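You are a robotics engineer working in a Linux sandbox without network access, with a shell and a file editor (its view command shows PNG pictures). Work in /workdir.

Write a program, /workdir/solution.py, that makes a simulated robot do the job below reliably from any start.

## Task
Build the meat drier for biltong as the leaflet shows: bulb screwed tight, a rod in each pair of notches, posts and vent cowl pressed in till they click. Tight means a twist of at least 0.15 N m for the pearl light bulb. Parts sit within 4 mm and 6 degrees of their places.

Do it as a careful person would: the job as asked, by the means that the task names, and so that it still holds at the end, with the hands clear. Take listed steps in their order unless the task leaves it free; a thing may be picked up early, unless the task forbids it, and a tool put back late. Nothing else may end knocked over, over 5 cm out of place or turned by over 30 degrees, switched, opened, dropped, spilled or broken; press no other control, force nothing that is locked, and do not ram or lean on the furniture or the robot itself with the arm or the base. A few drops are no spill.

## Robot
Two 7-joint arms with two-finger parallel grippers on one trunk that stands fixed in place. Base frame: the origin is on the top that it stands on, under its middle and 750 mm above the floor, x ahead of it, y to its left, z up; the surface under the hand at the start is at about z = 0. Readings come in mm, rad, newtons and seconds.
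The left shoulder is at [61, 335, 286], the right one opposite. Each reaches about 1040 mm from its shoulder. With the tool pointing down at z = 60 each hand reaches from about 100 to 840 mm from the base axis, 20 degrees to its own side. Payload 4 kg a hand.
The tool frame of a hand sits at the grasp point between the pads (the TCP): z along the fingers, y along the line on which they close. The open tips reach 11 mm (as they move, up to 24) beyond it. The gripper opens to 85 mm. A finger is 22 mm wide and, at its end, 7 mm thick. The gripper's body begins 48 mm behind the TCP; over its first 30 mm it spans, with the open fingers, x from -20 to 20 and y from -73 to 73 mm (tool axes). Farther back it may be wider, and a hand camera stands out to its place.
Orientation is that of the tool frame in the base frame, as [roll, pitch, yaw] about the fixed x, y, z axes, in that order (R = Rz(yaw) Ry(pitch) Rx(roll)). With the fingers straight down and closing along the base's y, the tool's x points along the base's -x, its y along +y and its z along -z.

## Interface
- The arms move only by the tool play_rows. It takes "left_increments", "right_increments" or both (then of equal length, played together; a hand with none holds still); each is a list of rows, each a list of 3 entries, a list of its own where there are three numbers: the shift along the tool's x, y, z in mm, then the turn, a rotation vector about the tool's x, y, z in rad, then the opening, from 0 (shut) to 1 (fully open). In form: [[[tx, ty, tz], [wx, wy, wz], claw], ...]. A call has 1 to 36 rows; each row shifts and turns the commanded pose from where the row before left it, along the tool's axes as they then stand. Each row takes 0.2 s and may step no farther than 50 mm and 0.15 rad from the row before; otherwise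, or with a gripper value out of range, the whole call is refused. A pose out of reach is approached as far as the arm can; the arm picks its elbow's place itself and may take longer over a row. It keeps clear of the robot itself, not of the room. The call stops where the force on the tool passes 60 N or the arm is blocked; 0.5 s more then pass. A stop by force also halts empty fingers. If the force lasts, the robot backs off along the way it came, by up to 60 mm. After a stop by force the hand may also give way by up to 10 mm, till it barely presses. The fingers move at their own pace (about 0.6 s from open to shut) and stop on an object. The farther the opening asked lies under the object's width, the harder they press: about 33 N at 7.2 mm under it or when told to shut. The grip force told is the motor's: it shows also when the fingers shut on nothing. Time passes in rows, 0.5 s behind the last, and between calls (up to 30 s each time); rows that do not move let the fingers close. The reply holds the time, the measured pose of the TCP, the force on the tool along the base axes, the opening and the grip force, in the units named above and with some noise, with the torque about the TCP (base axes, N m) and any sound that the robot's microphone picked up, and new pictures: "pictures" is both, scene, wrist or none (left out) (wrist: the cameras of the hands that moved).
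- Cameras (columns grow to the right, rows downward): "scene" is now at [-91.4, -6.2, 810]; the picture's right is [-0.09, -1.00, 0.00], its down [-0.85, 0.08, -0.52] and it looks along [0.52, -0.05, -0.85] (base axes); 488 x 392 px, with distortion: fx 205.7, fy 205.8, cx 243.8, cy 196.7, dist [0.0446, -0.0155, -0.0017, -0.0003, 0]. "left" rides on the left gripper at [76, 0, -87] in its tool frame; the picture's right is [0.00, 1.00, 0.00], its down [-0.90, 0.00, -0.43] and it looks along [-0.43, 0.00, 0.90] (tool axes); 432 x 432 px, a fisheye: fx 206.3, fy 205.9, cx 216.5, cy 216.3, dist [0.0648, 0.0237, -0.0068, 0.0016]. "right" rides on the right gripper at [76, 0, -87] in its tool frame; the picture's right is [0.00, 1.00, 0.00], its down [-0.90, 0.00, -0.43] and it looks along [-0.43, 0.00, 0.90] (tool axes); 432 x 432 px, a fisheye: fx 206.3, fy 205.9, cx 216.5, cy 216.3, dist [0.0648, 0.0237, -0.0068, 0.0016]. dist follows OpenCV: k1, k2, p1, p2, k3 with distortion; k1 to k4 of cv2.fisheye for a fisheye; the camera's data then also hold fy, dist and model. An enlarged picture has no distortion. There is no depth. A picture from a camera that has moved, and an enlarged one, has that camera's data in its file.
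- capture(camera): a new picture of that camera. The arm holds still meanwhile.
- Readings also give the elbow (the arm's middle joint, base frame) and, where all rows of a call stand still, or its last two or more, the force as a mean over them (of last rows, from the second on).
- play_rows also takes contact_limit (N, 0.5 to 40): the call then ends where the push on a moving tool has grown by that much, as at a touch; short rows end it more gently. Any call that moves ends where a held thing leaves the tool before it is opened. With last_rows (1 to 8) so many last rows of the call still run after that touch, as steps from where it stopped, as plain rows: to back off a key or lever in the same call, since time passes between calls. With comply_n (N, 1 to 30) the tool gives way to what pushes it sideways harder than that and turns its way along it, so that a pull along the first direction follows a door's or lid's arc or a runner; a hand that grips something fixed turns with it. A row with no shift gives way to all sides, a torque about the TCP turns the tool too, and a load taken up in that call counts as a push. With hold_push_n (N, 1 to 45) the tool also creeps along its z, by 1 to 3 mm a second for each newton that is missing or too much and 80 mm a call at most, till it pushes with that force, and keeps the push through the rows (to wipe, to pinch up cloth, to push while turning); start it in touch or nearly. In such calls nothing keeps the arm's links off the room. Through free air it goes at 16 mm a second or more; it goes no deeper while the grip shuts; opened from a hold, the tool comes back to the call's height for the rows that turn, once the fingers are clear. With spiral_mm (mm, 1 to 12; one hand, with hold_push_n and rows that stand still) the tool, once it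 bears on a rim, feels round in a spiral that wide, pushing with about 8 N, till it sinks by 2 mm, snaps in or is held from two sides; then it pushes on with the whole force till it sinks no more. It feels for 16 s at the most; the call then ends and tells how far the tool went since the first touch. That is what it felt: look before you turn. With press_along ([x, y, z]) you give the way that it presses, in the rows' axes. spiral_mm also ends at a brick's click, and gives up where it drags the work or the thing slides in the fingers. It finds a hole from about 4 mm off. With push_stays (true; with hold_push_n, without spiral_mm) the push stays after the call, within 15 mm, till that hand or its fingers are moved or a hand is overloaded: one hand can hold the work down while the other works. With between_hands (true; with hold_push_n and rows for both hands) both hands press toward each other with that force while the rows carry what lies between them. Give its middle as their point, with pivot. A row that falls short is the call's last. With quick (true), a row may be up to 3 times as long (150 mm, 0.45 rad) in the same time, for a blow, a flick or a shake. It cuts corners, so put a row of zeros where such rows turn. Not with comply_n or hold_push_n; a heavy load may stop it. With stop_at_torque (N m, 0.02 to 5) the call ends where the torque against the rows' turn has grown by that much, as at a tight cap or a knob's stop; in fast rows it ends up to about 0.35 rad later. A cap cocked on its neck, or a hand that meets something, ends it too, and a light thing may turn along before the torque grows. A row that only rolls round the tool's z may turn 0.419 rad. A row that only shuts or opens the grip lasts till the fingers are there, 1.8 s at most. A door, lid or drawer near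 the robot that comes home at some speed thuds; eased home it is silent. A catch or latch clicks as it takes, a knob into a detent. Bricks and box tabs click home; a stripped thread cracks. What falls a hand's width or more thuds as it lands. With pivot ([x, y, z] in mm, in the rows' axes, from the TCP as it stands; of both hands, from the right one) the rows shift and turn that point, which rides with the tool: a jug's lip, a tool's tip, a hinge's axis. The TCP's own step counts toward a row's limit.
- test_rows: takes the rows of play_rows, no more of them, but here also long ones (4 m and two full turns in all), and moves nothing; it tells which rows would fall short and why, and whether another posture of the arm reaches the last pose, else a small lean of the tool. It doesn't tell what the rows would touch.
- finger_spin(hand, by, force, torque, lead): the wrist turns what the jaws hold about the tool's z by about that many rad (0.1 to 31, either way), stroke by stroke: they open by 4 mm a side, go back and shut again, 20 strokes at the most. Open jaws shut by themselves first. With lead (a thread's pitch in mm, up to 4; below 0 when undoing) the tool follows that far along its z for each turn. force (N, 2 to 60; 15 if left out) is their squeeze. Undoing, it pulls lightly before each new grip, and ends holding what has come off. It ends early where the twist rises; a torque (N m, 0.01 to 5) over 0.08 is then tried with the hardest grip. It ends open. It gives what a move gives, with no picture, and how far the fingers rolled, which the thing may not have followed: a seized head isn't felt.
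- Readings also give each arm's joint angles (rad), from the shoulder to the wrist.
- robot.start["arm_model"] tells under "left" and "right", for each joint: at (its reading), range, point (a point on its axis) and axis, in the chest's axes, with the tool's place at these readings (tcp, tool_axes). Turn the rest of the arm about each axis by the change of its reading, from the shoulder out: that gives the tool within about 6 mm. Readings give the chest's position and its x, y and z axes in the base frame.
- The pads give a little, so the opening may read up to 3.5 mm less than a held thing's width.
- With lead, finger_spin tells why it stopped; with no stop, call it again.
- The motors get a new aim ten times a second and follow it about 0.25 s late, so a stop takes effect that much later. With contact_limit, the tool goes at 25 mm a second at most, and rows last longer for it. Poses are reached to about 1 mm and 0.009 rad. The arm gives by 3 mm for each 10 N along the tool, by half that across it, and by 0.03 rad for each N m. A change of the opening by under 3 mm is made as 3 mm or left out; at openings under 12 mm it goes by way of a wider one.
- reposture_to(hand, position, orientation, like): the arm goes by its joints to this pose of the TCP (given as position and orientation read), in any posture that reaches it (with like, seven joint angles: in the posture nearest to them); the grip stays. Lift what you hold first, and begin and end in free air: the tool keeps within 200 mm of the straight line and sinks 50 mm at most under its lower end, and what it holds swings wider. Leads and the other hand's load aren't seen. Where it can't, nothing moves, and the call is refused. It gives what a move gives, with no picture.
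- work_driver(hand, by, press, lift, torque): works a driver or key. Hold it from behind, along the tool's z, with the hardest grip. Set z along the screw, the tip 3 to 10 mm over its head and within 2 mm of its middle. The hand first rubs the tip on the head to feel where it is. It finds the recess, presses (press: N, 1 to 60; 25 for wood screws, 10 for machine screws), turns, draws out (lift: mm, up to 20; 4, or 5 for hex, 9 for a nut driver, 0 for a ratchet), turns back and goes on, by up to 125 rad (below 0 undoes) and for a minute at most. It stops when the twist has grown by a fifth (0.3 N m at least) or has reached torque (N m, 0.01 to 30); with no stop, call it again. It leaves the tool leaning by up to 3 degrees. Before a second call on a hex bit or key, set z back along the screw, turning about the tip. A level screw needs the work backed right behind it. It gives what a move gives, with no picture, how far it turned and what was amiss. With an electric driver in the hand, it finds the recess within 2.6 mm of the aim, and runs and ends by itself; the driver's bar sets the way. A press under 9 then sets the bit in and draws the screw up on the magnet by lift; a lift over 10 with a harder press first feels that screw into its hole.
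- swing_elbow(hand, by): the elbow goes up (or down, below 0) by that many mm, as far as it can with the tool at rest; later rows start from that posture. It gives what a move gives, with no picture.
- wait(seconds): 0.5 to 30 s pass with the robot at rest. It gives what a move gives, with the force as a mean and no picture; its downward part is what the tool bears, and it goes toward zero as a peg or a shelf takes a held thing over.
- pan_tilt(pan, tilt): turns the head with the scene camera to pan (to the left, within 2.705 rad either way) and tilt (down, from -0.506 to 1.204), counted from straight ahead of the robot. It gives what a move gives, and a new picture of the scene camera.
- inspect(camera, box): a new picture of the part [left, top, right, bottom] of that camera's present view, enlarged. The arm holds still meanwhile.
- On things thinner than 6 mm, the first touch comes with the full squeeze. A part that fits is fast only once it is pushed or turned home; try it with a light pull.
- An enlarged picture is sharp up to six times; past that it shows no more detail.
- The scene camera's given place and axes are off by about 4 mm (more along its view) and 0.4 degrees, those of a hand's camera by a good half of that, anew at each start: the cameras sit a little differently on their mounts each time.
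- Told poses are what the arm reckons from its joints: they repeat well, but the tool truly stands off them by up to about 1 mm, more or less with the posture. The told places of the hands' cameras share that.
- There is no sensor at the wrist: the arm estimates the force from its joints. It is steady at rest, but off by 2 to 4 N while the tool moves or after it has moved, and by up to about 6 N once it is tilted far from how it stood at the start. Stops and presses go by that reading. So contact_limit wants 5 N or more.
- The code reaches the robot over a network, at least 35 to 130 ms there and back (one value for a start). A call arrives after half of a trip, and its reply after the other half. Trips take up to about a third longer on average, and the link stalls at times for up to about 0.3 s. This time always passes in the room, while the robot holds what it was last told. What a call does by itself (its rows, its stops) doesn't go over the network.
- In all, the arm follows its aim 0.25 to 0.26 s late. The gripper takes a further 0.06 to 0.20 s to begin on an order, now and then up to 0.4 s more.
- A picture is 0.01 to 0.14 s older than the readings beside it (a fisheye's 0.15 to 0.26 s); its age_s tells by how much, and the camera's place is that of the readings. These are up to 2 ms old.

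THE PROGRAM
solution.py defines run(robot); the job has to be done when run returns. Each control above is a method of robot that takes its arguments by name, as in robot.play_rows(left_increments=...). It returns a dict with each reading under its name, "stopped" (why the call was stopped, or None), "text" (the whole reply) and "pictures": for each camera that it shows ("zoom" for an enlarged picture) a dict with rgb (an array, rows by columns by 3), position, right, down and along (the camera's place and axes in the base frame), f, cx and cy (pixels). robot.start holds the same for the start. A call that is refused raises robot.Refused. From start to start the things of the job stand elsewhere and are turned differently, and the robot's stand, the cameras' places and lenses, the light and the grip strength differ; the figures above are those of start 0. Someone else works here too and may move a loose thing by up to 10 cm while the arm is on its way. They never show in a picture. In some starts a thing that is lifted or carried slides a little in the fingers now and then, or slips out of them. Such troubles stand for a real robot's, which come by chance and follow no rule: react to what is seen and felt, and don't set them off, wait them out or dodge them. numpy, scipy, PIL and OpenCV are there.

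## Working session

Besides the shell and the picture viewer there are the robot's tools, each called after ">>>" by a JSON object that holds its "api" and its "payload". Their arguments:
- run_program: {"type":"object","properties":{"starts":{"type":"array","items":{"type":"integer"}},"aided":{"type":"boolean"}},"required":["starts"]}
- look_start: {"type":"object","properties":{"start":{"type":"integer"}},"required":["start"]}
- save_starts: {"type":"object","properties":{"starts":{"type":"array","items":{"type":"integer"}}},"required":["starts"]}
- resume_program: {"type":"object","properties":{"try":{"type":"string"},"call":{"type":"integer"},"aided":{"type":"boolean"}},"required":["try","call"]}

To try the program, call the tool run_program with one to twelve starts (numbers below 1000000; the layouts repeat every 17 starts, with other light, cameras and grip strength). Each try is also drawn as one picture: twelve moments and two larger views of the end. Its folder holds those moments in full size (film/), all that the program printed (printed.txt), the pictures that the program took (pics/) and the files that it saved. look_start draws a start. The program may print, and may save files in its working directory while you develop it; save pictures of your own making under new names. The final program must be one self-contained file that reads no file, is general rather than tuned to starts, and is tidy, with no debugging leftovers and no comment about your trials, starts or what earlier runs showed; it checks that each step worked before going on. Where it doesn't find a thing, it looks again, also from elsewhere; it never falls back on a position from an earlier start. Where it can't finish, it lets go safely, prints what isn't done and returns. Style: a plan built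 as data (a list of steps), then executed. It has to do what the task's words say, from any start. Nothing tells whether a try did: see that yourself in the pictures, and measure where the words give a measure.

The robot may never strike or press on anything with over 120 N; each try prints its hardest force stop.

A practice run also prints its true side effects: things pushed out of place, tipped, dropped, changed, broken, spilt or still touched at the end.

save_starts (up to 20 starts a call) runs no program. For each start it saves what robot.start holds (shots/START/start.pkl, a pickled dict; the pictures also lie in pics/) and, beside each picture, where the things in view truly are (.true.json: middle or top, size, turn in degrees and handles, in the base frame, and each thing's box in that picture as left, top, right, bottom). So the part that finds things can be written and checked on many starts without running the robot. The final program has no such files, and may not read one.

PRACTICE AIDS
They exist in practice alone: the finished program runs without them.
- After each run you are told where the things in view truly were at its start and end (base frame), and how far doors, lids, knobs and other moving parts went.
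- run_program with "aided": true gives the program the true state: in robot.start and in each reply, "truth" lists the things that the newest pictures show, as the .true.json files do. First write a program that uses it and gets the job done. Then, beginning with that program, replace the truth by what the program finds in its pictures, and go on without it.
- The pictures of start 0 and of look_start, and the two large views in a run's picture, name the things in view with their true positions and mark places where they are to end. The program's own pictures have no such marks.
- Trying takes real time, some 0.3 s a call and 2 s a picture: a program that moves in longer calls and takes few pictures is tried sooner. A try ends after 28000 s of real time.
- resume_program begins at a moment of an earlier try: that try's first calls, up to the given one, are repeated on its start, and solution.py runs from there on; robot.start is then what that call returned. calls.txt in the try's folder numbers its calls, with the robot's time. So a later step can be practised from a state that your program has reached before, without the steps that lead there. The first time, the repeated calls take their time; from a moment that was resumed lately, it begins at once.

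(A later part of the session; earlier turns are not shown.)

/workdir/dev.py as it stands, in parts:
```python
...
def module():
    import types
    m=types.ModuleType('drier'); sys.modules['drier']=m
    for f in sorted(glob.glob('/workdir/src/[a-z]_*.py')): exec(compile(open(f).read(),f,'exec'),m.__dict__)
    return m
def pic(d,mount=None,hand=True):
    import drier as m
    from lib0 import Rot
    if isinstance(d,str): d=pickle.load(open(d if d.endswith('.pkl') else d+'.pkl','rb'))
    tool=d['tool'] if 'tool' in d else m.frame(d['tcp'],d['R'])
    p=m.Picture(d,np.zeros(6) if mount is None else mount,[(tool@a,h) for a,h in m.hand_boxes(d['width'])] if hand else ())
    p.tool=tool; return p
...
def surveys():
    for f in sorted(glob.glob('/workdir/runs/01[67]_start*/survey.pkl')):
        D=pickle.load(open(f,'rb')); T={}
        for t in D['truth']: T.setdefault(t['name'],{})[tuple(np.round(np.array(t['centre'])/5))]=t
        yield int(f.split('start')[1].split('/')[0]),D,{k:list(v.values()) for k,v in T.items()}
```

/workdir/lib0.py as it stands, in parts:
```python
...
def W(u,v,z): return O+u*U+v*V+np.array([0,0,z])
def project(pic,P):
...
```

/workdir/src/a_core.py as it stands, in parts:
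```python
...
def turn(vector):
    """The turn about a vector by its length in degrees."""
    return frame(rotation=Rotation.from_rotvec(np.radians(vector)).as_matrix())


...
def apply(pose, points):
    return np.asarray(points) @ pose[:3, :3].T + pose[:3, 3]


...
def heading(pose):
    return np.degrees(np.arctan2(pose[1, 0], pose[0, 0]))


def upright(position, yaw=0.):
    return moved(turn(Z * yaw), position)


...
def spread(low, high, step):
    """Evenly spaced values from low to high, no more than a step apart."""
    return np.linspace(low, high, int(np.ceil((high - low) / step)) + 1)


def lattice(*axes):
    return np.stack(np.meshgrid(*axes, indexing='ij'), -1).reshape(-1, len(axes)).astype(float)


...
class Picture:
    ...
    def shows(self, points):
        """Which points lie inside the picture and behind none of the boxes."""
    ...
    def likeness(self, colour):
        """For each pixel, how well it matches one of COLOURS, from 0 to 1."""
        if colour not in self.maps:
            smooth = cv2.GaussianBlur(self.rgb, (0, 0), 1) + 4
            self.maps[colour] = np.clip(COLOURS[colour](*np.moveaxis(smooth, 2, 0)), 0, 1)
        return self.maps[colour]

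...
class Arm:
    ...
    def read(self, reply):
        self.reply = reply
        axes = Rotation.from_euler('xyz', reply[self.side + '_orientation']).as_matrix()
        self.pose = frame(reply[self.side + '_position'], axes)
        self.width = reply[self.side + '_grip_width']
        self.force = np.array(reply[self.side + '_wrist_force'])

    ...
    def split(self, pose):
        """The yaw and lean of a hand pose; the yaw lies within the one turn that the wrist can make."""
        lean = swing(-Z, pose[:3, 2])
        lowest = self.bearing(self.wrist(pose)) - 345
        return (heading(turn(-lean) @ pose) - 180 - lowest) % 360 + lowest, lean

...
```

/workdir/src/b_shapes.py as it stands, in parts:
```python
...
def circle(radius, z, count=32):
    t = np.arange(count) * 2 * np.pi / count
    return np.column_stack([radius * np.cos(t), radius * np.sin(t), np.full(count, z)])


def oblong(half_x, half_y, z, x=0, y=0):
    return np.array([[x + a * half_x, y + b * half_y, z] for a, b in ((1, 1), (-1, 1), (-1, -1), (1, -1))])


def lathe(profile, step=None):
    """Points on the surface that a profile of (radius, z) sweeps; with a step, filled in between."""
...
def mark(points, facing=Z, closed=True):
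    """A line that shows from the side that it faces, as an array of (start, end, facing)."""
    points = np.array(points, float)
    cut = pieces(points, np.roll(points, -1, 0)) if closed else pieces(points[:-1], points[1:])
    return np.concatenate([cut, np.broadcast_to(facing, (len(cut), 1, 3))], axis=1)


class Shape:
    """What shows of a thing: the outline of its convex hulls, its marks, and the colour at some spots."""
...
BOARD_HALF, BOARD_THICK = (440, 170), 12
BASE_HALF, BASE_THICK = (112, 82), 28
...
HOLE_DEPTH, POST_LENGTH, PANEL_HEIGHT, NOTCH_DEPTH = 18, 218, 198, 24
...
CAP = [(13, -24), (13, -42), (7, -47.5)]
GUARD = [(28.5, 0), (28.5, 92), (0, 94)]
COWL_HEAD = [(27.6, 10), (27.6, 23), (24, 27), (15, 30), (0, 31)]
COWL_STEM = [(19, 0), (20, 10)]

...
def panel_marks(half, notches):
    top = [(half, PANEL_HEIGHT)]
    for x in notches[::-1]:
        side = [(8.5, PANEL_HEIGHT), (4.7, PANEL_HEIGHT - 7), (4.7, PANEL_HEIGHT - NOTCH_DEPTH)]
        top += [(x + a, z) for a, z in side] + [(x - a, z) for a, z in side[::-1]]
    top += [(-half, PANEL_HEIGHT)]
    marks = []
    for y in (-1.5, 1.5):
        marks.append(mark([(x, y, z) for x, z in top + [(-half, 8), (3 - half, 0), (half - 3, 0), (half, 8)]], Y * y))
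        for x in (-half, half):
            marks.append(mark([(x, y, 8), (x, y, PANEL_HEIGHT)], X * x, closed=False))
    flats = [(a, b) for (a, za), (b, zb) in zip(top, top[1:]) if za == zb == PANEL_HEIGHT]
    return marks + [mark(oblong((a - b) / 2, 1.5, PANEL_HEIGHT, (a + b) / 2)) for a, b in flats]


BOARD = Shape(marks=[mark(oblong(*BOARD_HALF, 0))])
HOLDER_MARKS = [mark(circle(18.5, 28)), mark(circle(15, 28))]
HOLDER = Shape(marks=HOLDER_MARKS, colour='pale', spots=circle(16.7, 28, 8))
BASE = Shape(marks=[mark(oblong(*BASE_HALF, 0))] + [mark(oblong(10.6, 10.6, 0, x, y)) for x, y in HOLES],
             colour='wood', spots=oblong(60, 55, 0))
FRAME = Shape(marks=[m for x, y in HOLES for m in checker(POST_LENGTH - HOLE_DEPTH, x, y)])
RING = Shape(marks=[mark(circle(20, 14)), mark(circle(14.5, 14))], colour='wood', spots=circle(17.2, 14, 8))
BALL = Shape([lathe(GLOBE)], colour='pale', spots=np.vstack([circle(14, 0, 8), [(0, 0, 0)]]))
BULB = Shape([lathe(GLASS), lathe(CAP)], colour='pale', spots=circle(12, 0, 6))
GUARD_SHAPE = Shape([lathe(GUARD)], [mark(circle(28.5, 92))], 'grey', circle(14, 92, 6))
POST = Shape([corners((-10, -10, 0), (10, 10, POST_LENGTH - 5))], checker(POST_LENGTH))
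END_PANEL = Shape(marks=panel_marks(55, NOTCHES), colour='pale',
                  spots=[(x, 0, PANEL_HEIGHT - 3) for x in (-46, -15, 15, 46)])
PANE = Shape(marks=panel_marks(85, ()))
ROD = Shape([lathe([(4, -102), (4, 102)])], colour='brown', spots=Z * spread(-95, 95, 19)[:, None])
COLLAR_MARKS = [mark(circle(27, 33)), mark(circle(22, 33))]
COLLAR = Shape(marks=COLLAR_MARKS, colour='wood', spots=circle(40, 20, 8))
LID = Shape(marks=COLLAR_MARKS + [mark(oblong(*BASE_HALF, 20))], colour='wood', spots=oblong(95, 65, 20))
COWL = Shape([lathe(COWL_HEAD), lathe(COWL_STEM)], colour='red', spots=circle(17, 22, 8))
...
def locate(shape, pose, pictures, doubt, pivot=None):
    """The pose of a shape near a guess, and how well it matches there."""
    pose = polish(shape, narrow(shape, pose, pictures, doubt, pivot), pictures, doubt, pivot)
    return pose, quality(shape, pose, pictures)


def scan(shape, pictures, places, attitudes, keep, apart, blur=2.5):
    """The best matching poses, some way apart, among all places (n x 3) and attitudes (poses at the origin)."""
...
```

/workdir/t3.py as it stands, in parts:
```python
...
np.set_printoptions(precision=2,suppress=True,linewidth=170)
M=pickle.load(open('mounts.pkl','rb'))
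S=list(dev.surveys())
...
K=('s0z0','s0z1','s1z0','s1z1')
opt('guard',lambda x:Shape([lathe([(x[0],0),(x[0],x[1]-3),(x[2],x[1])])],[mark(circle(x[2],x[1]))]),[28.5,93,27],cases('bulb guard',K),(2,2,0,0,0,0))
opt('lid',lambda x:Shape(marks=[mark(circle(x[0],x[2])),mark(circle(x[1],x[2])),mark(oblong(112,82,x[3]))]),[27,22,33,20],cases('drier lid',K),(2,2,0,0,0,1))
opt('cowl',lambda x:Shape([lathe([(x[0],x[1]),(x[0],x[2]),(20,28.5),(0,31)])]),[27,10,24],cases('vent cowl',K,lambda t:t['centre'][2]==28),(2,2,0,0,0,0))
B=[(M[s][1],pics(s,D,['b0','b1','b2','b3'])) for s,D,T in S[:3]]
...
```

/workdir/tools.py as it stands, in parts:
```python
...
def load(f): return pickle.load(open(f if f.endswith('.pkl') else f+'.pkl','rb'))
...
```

View /workdir/v/a.png

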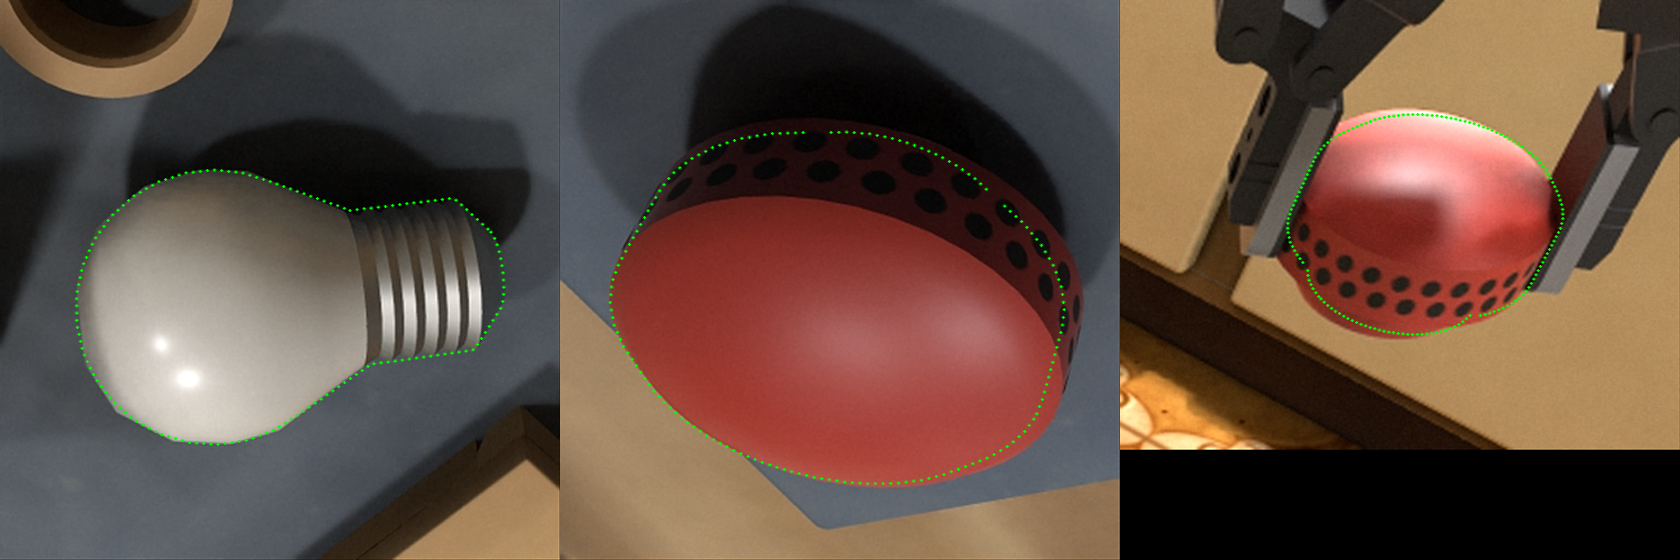

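```bash
cd /workdir && python3 - <<'E'
s=open('src/b_shapes.py').read()
def rep(a,b):
    global s
    assert a in s,a
    s=s.replace(a,b)
rep("GUARD = [(28.5, 0), (28.5, 92), (0, 94)]","GUARD = [(28.3, 0), (28.3, 86), (27.2, 89.5), (0, 94)]")
rep("[mark(circle(28.5, 92))], 'grey', circle(14, 92, 6)","[mark(circle(27.2, 89.5))], 'grey', circle(14, 92, 6)")
rep("COWL_HEAD = [(27.6, 10), (27.6, 23), (24, 27), (15, 30), (0, 31)]","COWL_HEAD = [(27.5, 9), (28, 22), (26, 25.3), (20, 28.3), (11, 30.3), (0, 31)]")
rep("COWL_STEM = [(19, 0), (20, 10)]","COWL_STEM = [(19, 0), (20.5, 9)]")
rep("circle(18.5, 28)), mark(circle(15, 28)","circle(19.1, 28)), mark(circle(14.7, 28)")
rep("circle(20, 14)), mark(circle(14.5, 14))], colour='wood', spots=circle(17.2, 14, 8)","circle(20.3, 14.5)), mark(circle(15, 14.5))], colour='wood', spots=circle(17.6, 14.5, 8)")
rep("mark(circle(22, 33))","mark(circle(21.5, 33))")
rep("mark(oblong(*BASE_HALF, 20))], colour='wood', spots=oblong(95, 65, 20)","mark(oblong(*BASE_HALF, 16.6))], colour='wood', spots=oblong(95, 65, 16.6)")
rep("oblong(10.6, 10.6, 0, x, y)","oblong(10.55, 10.55, 0, x, y)")
rep("(4.7, PANEL_HEIGHT - 7), (4.7,","(4.5, PANEL_HEIGHT - 7), (4.5,")
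rep("ROD = Shape([lathe([(4, -102), (4, 102)])], colour='brown', spots=Z * spread(-95, 95, 19)[:, None])",
    "ROD = Shape([lathe([(4, -102), (4, 102)])], [mark(circle(4, z, 12), np.zeros(3)) for z in (-102, 102) * 3],\n            'brown', Z * spread(-98, 98, 28)[:, None])")
rep("HOLDER_MARKS =","LEAFLET_CORNERS = np.array([(-210, -75, 4), (210, -75, 4), (210, 76, 265), (-210, 76, 265)])\nLEAFLET = Shape(marks=[mark(LEAFLET_CORNERS, np.zeros(3))], colour='pale',\n                spots=[(x, -75 + 151 * t, 4 + 261 * t) for x in (-205, -70, 70, 205) for t in (.02, .5, .98)])\nHOLDER_MARKS =")
s+='''

def board_in(picture):
    """The pose of the big blue board that best matches a picture of the whole table, and how well it does."""
    cell, best = 8, (0, None)
    steps = np.arange(-1200, 1200, cell)
    size = tuple(2 * half // cell | 1 for half in BOARD_HALF)
    for yaw in range(0, 180, 3):
        points = apply(upright(Z * BOARD_THICK, yaw), lattice(steps, steps, [0]))
        blue = picture.at(picture.likeness('blue'), picture.project(points)) * picture.shows(points)
        blue = blue.reshape(len(steps), -1)
        inner = ndimage.uniform_filter(blue, size)
        score = 2 * inner - ndimage.uniform_filter(blue, np.add(size, 8))
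        best = max(best, (score.max(), upright(points[score.argmax()], yaw)), key=lambda b: b[0])
    if best[1] is None:
        return None, 0
    return locate(BOARD, best[1], [picture], (6, 6, 0, 0, 0, 1.5))
'''
open('src/b_shapes.py','w').write(s)
E
cat > t5.py <<'E'
import dev,time,mont,pickle,sys; dev.module()
from drier import *
from lib0 import W
np.set_printoptions(precision=1,suppress=True,linewidth=170)
M=pickle.load(open('mounts.pkl','rb'))
which=sys.argv[1].split(',')
for s,D,T in dev.surveys():
    mount=M[s][0]; out=f'{s}'
    fish=[dev.pic(D[f's{k}'],mount) for k in range(5)]; zo=[dev.pic(D[f's{k}z{i}'],mount) for k in range(5) for i in (0,1)]
    P=fish+zo; board=upright(W(0,0,12),135)
    def places(z,m=0,step=3): return apply(board,lattice(spread(-440-m,440+m,step),spread(-170-m,170+m,step),[z]))
    def report(name,shape,found,doubt,truth,n):
        global out
        R=sorted((locate(shape,f,P,doubt) for f in found),key=lambda r:-r[1])
        out+=f' | {name} '+' '.join(f"{q:.2f}({min(np.linalg.norm(apply(p,shape.middle)[:2]-t['centre'][:2]) for t in T[truth]):.0f})" if truth in T else f'{q:.2f}' for p,q in R)+f' {time.time()-t0:.0f}s'
    for w in which:
        t0=time.time()
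        if w=='board': b,q=board_in(dev.pic(D['scene'],hand=False)); out+=f' | board {b[:3,3]-board[:3,3]} {heading(b):.1f} {q:.2f} {time.time()-t0:.0f}s'
        if w=='base': report(w,HOLDER,scan(HOLDER,P,places(28),[np.eye(4)],2,30),(2,2,2,0,0,0),'drier base',1)
        if w=='ring': report(w,RING,scan(RING,P,places(0),[np.eye(4)],3,30),(2,2,0,0,0,0),'x',1)
        if w=='lid': report(w,COLLAR,scan(COLLAR,P,places(0,50),[np.eye(4)],2,30),(2,2,2,0,0,0),'drier lid',1)
        if w=='guard': report(w,GUARD_SHAPE,scan(GUARD_SHAPE,P,places(0,50),[np.eye(4)],2,30),(2,2,2,0,0,0),'bulb guard',1)
        if w=='bulb': report(w,BALL,scan(BALL,P,places(22,120),[np.eye(4)],4,30),(3,3,10,0,0,0),'pearl light bulb',1)
        if w=='cowl': report(w,COWL,scan(COWL,P,places(-3,120),[np.eye(4)],3,30),(3,3,5,10,10,0),'vent cowl',1)
        if w=='post': report(w,POST,scan(POST,P,places(0,0,2.5),[turn(Z*135)],7,20,1.5),(1.5,1.5,0,0,0,1),'corner post',4)
        if w=='end': report(w,END_PANEL,scan(END_PANEL,P,places(0,0),[turn(Z*135),turn(Z*45)],5,25),(2,2,0,2,0,1),'end panel',2)
        if w=='pane': report(w,PANE,scan(PANE,P,places(0,0),[turn(Z*135),turn(Z*45)],6,25),(2,2,0,1.5,1.5,1),'clear side pane',2)
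        if w=='rod': report(w,ROD,scan(ROD,P,places(16,0),[turn(Z*135)@turn(Y*90),turn(Z*45)@turn(Y*90)],5,35),(5,5,1,0,0,1),'hanging rod',3)
    print(out,flush=True)
    if len(sys.argv)>2 and s>=int(sys.argv[2]): break
E
(python3 t5.py board,base,ring,lid,guard,bulb,cowl > o1.txt &) ; timeout 570 python3 t5.py post,end,pane,rod 24; cat o1.txt
```

```text
18 | post 0.41(1) 0.41(1) 0.35(1) 0.32(7) 0.26(36) 0.25(26) 0.19(212) 4s | end 0.61(1) 0.46(238) 0.44(535) 0.35(57) 0.29(257) 4s | pane 0.75(615) 0.71(639) 0.61(337) 0.59(3) 0.51(356) 0.50(337) 4s | rod 0.48(1) 0.46(1) 0.43(2) 0.35(23) 0.35(24) 4s
20 | post 0.44(1) 0.39(2) 0.38(2) 0.35(1) 0.27(24) 0.23(37) 0.20(40) 4s | end 0.60(2) 0.60(244) 0.46(224) 0.39(55) 0.26(251) 4s | pane 0.63(330) 0.60(357) 0.51(386) 0.50(352) 0.46(339) 0.43(366) 4s | rod 0.46(2) 0.44(1) 0.34(24) 0.33(22) 0.32(23) 4s
21 | post 0.45(1) 0.39(1) 0.37(2) 0.36(1) 0.32(30) 0.21(28) 0.20(212) 4s | end 0.60(2) 0.52(240) 0.38(203) 0.25(253) 0.23(602) 4s | pane 0.68(330) 0.66(357) 0.52(4) 0.51(392) 0.50(361) 0.49(340) 4s | rod 0.52(1) 0.50(1) 0.50(0) 0.39(24) 0.39(23) 4s
22 | post 0.44(2) 0.40(2) 0.36(2) 0.36(2) 0.26(26) 0.24(33) 0.16(208) 4s | end 0.57(4) 0.53(551) 0.50(515) 0.49(484) 0.40(572) 4s | pane 0.73(644) 0.71(618) 0.69(667) 0.64(593) 0.50(356) 0.46(340) 4s | rod 0.53(2) 0.51(2) 0.51(3) 0.37(22) 0.35(25) 4s
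24 | post 0.47(1) 0.39(1) 0.38(2) 0.35(1) 0.30(28) 0.24(36) 0.21(49) 4s | end 0.60(1) 0.56(543) 0.53(511) 0.51(576) 0.24(249) 5s | pane 0.67(333) 0.58(642) 0.49(357) 0.49(616) 0.47(336) 0.45(604) 4s | rod 0.46(1) 0.46(2) 0.45(1) 0.33(21) 0.32(22) 4s
18 | board [ 14.2 -17.6   0. ] 135.1 0.52 2s | base 0.86(0) 0.55(214) 2s | ring 0.80 0.51 0.46 2s | lid 0.77(1) 0.56(338) 2s | guard 0.73(1) 0.23(288) 2s | bulb 0.83(12) 0.60(204) 0.31(172) 0.27(208) 4s | cowl 0.85(1) 0.29(191) 0.23(383) 3s
20 | board [5.2 5.2 0. ] 135.2 0.54 2s | base 0.86(1) 0.24(338) 2s | ring 0.87 0.56 0.44 2s | lid 0.75(2) 0.52(357) 2s | guard 0.83(2) 0.22(329) 2s | bulb 0.82(13) 0.59(179) 0.28(87) 0.28(478) 3s | cowl 0.79(2) 0.20(238) 0.18(417) 3s
21 | board [-175.4   89.5    0. ] 159.1 0.16 1s | base 0.85(1) 0.61(185) 2s | ring 0.87 0.57 0.34 2s | lid 0.79(0) 0.56(343) 2s | guard 0.73(1) 0.27(123) 2s | bulb 0.81(12) 0.58(190) 0.37(120) 0.29(178) 3s | cowl 0.73(1) 0.26(225) 0.19(461) 3s
22 | board [-353.2  137.4    0. ] 14.0 -0.00 1s | base 0.85(3) 0.55(256) 2s | ring 0.87 0.52 0.31 2s | lid 0.79(3) 0.54(318) 2s | guard 0.68(3) 0.21(318) 2s | bulb 0.71(15) 0.58(244) 0.38(83) 0.31(230) 3s | cowl 0.72(3) 0.21(216) 0.18(457) 3s
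```

```bash
cd /workdir; ls; ls src runs; cat dev.py; cat src/a_core.py
```

```text
__pycache__
dev.py
exp1.py
exp2.py
lib0.py
lib1.py
mont.py
mounts.pkl
o1.txt
pics
runs
shots
solution.py
src
start0
t1.py
t2.py
t3.py
t4.py
t5.py
tools.py
v
runs:
002_start0
003_start0
004_start0
005_start0
006_start1
007_start0
008_start0
009_start7
010_start7
011_start1
011_start2
011_start3
011_start4
011_start5
011_start6
012_start1
012_start2
012_start3
012_start4
012_start5
012_start6
013_start2
014_start2
015_start2
016_start18
017_start20
017_start21
017_start22
017_start24
017_start27
017_start28
017_start29
017_start30
017_start32
017_start33

src:
a_core.py
b_shapes.py
import sys,pickle,json,glob,os
import numpy as np, cv2
def build(files=None):
    files=files or sorted(glob.glob('/workdir/src/[a-z]_*.py'))
    return '\n\n'.join(open(f).read() for f in files)
def module():
    import types
    m=types.ModuleType('drier'); sys.modules['drier']=m
    for f in sorted(glob.glob('/workdir/src/[a-z]_*.py')): exec(compile(open(f).read(),f,'exec'),m.__dict__)
    return m
def pic(d,mount=None,hand=True):
    import drier as m
    from lib0 import Rot
    if isinstance(d,str): d=pickle.load(open(d if d.endswith('.pkl') else d+'.pkl','rb'))
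    tool=d['tool'] if 'tool' in d else m.frame(d['tcp'],d['R'])
    p=m.Picture(d,np.zeros(6) if mount is None else mount,[(tool@a,h) for a,h in m.hand_boxes(d['width'])] if hand else ())
    p.tool=tool; return p
def draw(p,items,size=None,crop=None,gain=1.2):
    import drier as m
    im=np.clip(p.rgb[...,::-1]*gain,0,255).astype(np.uint8); o=np.zeros(2); k=1
    if crop is not None:
        c,r=crop; c=p.project(np.array(c,float)); r=r*p.scale(np.array(crop[0],float)); o=c-r; k=size/(2*r)
    elif size: k=size/im.shape[1]
    if size: im=cv2.warpAffine(im,np.array([[k,0,-o[0]*k],[0,k,-o[1]*k]]),(size,size),flags=cv2.INTER_CUBIC)
    im=np.ascontiguousarray(im)
    for shape,pose in items:
        s=shape.sample(p,pose,160)
        if s is None: continue
        for q in (p.project(m.apply(pose,s[0]))-o)*k: cv2.circle(im,(int(round(q[0]*8)),int(round(q[1]*8))),7,(0,255,0),-1,cv2.LINE_AA,3)
    return im
def surveys():
    for f in sorted(glob.glob('/workdir/runs/01[67]_start*/survey.pkl')):
        D=pickle.load(open(f,'rb')); T={}
        for t in D['truth']: T.setdefault(t['name'],{})[tuple(np.round(np.array(t['centre'])/5))]=t
        yield int(f.split('start')[1].split('/')[0]),D,{k:list(v.values()) for k,v in T.items()}
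"""Builds the biltong drier with the right arm. Lengths are in mm, angles in degrees, poses are 4 x 4 matrices."""
import itertools
from dataclasses import dataclass, field

import cv2
import numpy as np
from scipy import ndimage, sparse
from scipy.sparse.csgraph import dijkstra
from scipy.spatial.transform import Rotation

X, Y, Z = np.eye(3)


class Trouble(Exception):
    """Something did not go as planned; the step is tried anew from what is seen."""


# ---------------------------------------------------------------- geometry

def unit(v):
    return v / np.maximum(np.linalg.norm(v, axis=-1, keepdims=True), 1e-9)


def frame(position=(0, 0, 0), rotation=np.eye(3)):
    pose = np.eye(4)
    pose[:3, :3], pose[:3, 3] = rotation, position
    return pose


def shift(x=0., y=0., z=0.):
    return frame((x, y, z))


def turn(vector):
    """The turn about a vector by its length in degrees."""
    return frame(rotation=Rotation.from_rotvec(np.radians(vector)).as_matrix())


def inverse(pose):
    return frame(-pose[:3, :3].T @ pose[:3, 3], pose[:3, :3].T)


def apply(pose, points):
    return np.asarray(points) @ pose[:3, :3].T + pose[:3, 3]


def turn_of(pose):
    return np.degrees(Rotation.from_matrix(pose[:3, :3]).as_rotvec())


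def nudged(pose, by):
    """The pose shifted by by[:3] and turned by by[3:], both in its own axes."""
    return pose @ frame(by[:3], turn(by[3:])[:3, :3])


def moved(pose, by):
    return frame(pose[:3, 3] + by, pose[:3, :3])


def angle(a, b):
    return np.degrees(np.arccos(np.clip(unit(a) @ unit(b), -1, 1)))


def swing(a, b):
    """The shortest turn from direction a to direction b, as a vector."""
    return unit(np.cross(a, b)) * angle(a, b)


def heading(pose):
    return np.degrees(np.arctan2(pose[1, 0], pose[0, 0]))


def upright(position, yaw=0.):
    return moved(turn(Z * yaw), position)


def hand_pose(position, yaw, lean=(0, 0, 0)):
    """Fingers down, turned by yaw about the vertical and then leant by a level turn."""
    return moved(turn(lean) @ turn(Z * yaw) @ turn(Y * 180), position)


def spread(low, high, step):
    """Evenly spaced values from low to high, no more than a step apart."""
    return np.linspace(low, high, int(np.ceil((high - low) / step)) + 1)


def lattice(*axes):
    return np.stack(np.meshgrid(*axes, indexing='ij'), -1).reshape(-1, len(axes)).astype(float)


# ---------------------------------------------------------------- pictures

class Picture:
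    """A picture and its camera. mount corrects the camera's told pose; boxes are what may hide things in it."""

    def __init__(self, data, mount=np.zeros(6), boxes=()):
        self.data, self.mount, self.boxes = data, mount, boxes
        self.rgb = data['rgb'].astype(np.float32)
        axes = Rotation.from_matrix(np.column_stack([data['right'], data['down'], data['along']]))
        self.told = frame(data['position'], axes.as_matrix())
        self.size = np.array(self.rgb.shape[1::-1])
        self.tones = np.sqrt(self.rgb + 8)
        self.maps = {}

    @property
    def pose(self):
        return nudged(self.told, self.mount)

    @property
    def eye(self):
        return self.pose[:3, 3]

    def project(self, points):
        return self.pixels(apply(inverse(self.pose), points))

    def pixels(self, points):
        """The pixels of points that are given in the camera's own axes."""
        data, k = self.data, self.data.get('dist')
        x, y, z = np.moveaxis(points, -1, 0)
        if data.get('model') == 'fisheye':
            r = np.hypot(x, y) + 1e-9
            t = np.minimum(np.arctan2(r, z), 1.5)
            scale = t * (1 + t * t * (k[0] + t * t * (k[1] + t * t * (k[2] + t * t * k[3])))) / r
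            a, b = x * scale, y * scale
        else:
            z = np.maximum(z, 1e-3)
            a, b = np.clip(x / z, -2, 2), np.clip(y / z, -2, 2)
            if k is not None:
                r = a * a + b * b
                scale = 1 + r * (k[0] + r * (k[1] + r * k[4]))
                a, b = (a * scale + 2 * k[2] * a * b + k[3] * (r + 2 * a * a),
                        b * scale + 2 * k[3] * a * b + k[2] * (r + 2 * b * b))
        return np.stack([data['f'] * a + data['cx'], data.get('fy', data['f']) * b + data['cy']], -1)

    def shows(self, points):
        """Which points lie inside the picture and behind none of the boxes."""
        local = apply(inverse(self.pose), points)
        pixels = self.pixels(local)
        seen = (local[:, 2] > 5) & np.all((pixels > 3) & (pixels < self.size - 4), axis=1)
        if self.data.get('model') == 'fisheye':
            seen &= np.linalg.norm(pixels - self.size / 2, axis=1) < .53 * self.size[0]
        for pose, half in self.boxes:
            back = inverse(pose)
            start = apply(back, self.eye)
            ray = apply(back, points) - start + 1e-9
            ends = (-half - start) / ray, (half - start) / ray
            enter, leave = np.minimum(*ends).max(1), np.maximum(*ends).min(1)
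            seen &= ~((enter < leave) & (enter > 0) & (enter < 1))
        return seen

    def scale(self, point):
        """Pixels per mm at a point."""
        steps = self.project(point + np.eye(3)) - self.project(point)
        return np.linalg.det(steps.T @ steps) ** .25

    def edges(self, blur):
        """For each pixel, how clearly an edge runs there; the phase is twice the angle of its normal."""
        level = max(0, round(2 * np.log2(blur / .7)))
        if level not in self.maps:
            blur = .7 * 2 ** (level / 2)
            fine = max(.7, blur / 2.5)
            smooth = cv2.GaussianBlur(self.tones, (0, 0), fine)
            slope = (cv2.Scharr(smooth, -1, 1, 0) + 1j * cv2.Scharr(smooth, -1, 0, 1)) * (fine / 32)
            doubled = (slope ** 2).sum(2) / ((abs(slope) ** 2).sum(2) + .15 ** 2)
            doubled = cv2.GaussianBlur(np.dstack([doubled.real, doubled.imag]), (0, 0), blur * .8)
            self.maps[level] = doubled[..., 0] + 1j * doubled[..., 1]
        return self.maps[level]

    def likeness(self, colour):
        """For each pixel, how well it matches one of COLOURS, from 0 to 1."""
        if colour not in self.maps:
            smooth = cv2.GaussianBlur(self.rgb, (0, 0), 1) + 4
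            self.maps[colour] = np.clip(COLOURS[colour](*np.moveaxis(smooth, 2, 0)), 0, 1)
        return self.maps[colour]

    def at(self, image, pixels):
        column, row = np.moveaxis(np.clip(np.rint(pixels), 0, self.size - 1).astype(int), -1, 0)
        return image[row, column]


COLOURS = {
    'blue': lambda r, g, b: np.minimum((b / r - 1.1) * 8, (g / r - 1) * 12),
    'wood': lambda r, g, b: (r / b - 1.2) * 4,
    'brown': lambda r, g, b: np.minimum((r / g - 1.2) * 5, (150 - g) / 50),
    'red': lambda r, g, b: np.minimum((r / g - 1.45) * 3, (b / g - .7) * 8),
    'pale': lambda r, g, b: np.minimum((.33 - abs(np.log(r / b) - .08)) * 8, (g - 45) / 50),
    'grey': lambda r, g, b: (.4 - abs(np.log(r / b))) * 6,
}


# ---------------------------------------------------------------- the arm

class Arm:
    """One arm. It keeps the commanded pose (aim) beside the measured one (pose)."""

    def __init__(self, robot, side):
        self.robot, self.side = robot, side
        self.read(robot.start)
        self.aim, self.opening = self.pose, min(self.width, 85)
        joints = np.array(robot.start['arm_model'][side]['point'])
        self.shoulder = robot.start['chest position'] + joints[1] @ np.array(robot.start['chest axes'])
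        self.upper_arm, self.forearm = np.linalg.norm(joints[[3, 5]] - joints[[1, 3]], axis=1)
        self.hand_length = np.linalg.norm(robot.start['arm_model'][side]['tcp'] - joints[5])

    def read(self, reply):
        self.reply = reply
        axes = Rotation.from_euler('xyz', reply[self.side + '_orientation']).as_matrix()
        self.pose = frame(reply[self.side + '_position'], axes)
        self.width = reply[self.side + '_grip_width']
        self.force = np.array(reply[self.side + '_wrist_force'])

    def call(self, control, **arguments):
        """Runs a control that moves this arm by itself, and takes up the pose where it ends."""
        self.read(getattr(self.robot, control)(hand=self.side, **arguments))
        self.aim = self.pose

    def wrist(self, pose):
        return pose[:3, 3] - self.hand_length * pose[:3, 2]

    def bearing(self, point):
        x, y, _ = point - self.shoulder
        return np.degrees(np.arctan2(y, x))

    def split(self, pose):
        """The yaw and lean of a hand pose; the yaw lies within the one turn that the wrist can make."""
        lean = swing(-Z, pose[:3, 2])
        lowest = self.bearing(self.wrist(pose)) - 345
        return (heading(turn(-lean) @ pose) - 180 - lowest) % 360 + lowest, lean

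    def elbow(self, pose):
        """Where the elbow is at a hand pose if it is kept up."""
        span = self.wrist(pose) - self.shoulder
        length = np.linalg.norm(span)
        along = min((self.upper_arm ** 2 - self.forearm ** 2 + length ** 2) / (2 * length), self.upper_arm)
        up = unit(Z - unit(span) * unit(span)[2])
        return self.shoulder + along * unit(span) + np.sqrt(self.upper_arm ** 2 - along ** 2) * up

    def reaches(self, pose):
        wrist = self.wrist(pose)
        return (300 < np.linalg.norm(wrist - self.shoulder) < self.upper_arm + self.forearm - 15
                and 15 < angle(wrist - self.elbow(pose), pose[:3, 2]) < 109
                and -310 < self.split(pose)[0] - self.bearing(wrist) < -20)

    def between(self, start, end, step, arc):
        """The poses on the straight way from start to end, at most a step and an arc apart."""
        (yaw0, lean0), (yaw1, lean1) = self.split(start), self.split(end)
        way = end[:3, 3] - start[:3, 3]
        count = max(np.linalg.norm(way) / step, (abs(yaw1 - yaw0) + np.linalg.norm(lean1 - lean0)) / arc, 1)
        return [hand_pose(start[:3, 3] + way * t, yaw0 + (yaw1 - yaw0) * t, lean0 + (lean1 - lean0) * t)
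                for t in spread(0, 1, 1 / count)[1:]]

    def go(self, *goals, step=35, arc=7, opening=None, rest=0, **options):
        """Moves through the goals and rests for some rows; returns why the move was stopped, if it was."""
        self.opening = self.opening if opening is None else opening
        poses = [self.aim]
        for goal in goals:
            poses += self.between(poses[-1], goal, step, arc)
        poses += [poses[-1]] * rest
        steps = [inverse(a) @ b for a, b in zip(poses, poses[1:])]
        rows = [[s[:3, 3].tolist(), np.radians(turn_of(s)).tolist(), self.opening / 85] for s in steps]
        for first in range(0, len(rows), 36):
            self.read(self.robot.play_rows(**{self.side + '_increments': rows[first:first + 36]}, **options))
            if self.reply['stopped']:
                break
        lag = inverse(self.pose) @ poses[-1]
        self.aim = nudged(self.pose, np.r_[np.clip(lag[:3, 3], -.8, .8), np.clip(turn_of(lag), -.4, .4)])
        self.short = np.linalg.norm(lag[:3, 3])
        return self.reply['stopped']

    def grip(self, opening):
        self.go(opening=opening, rest=1)
```

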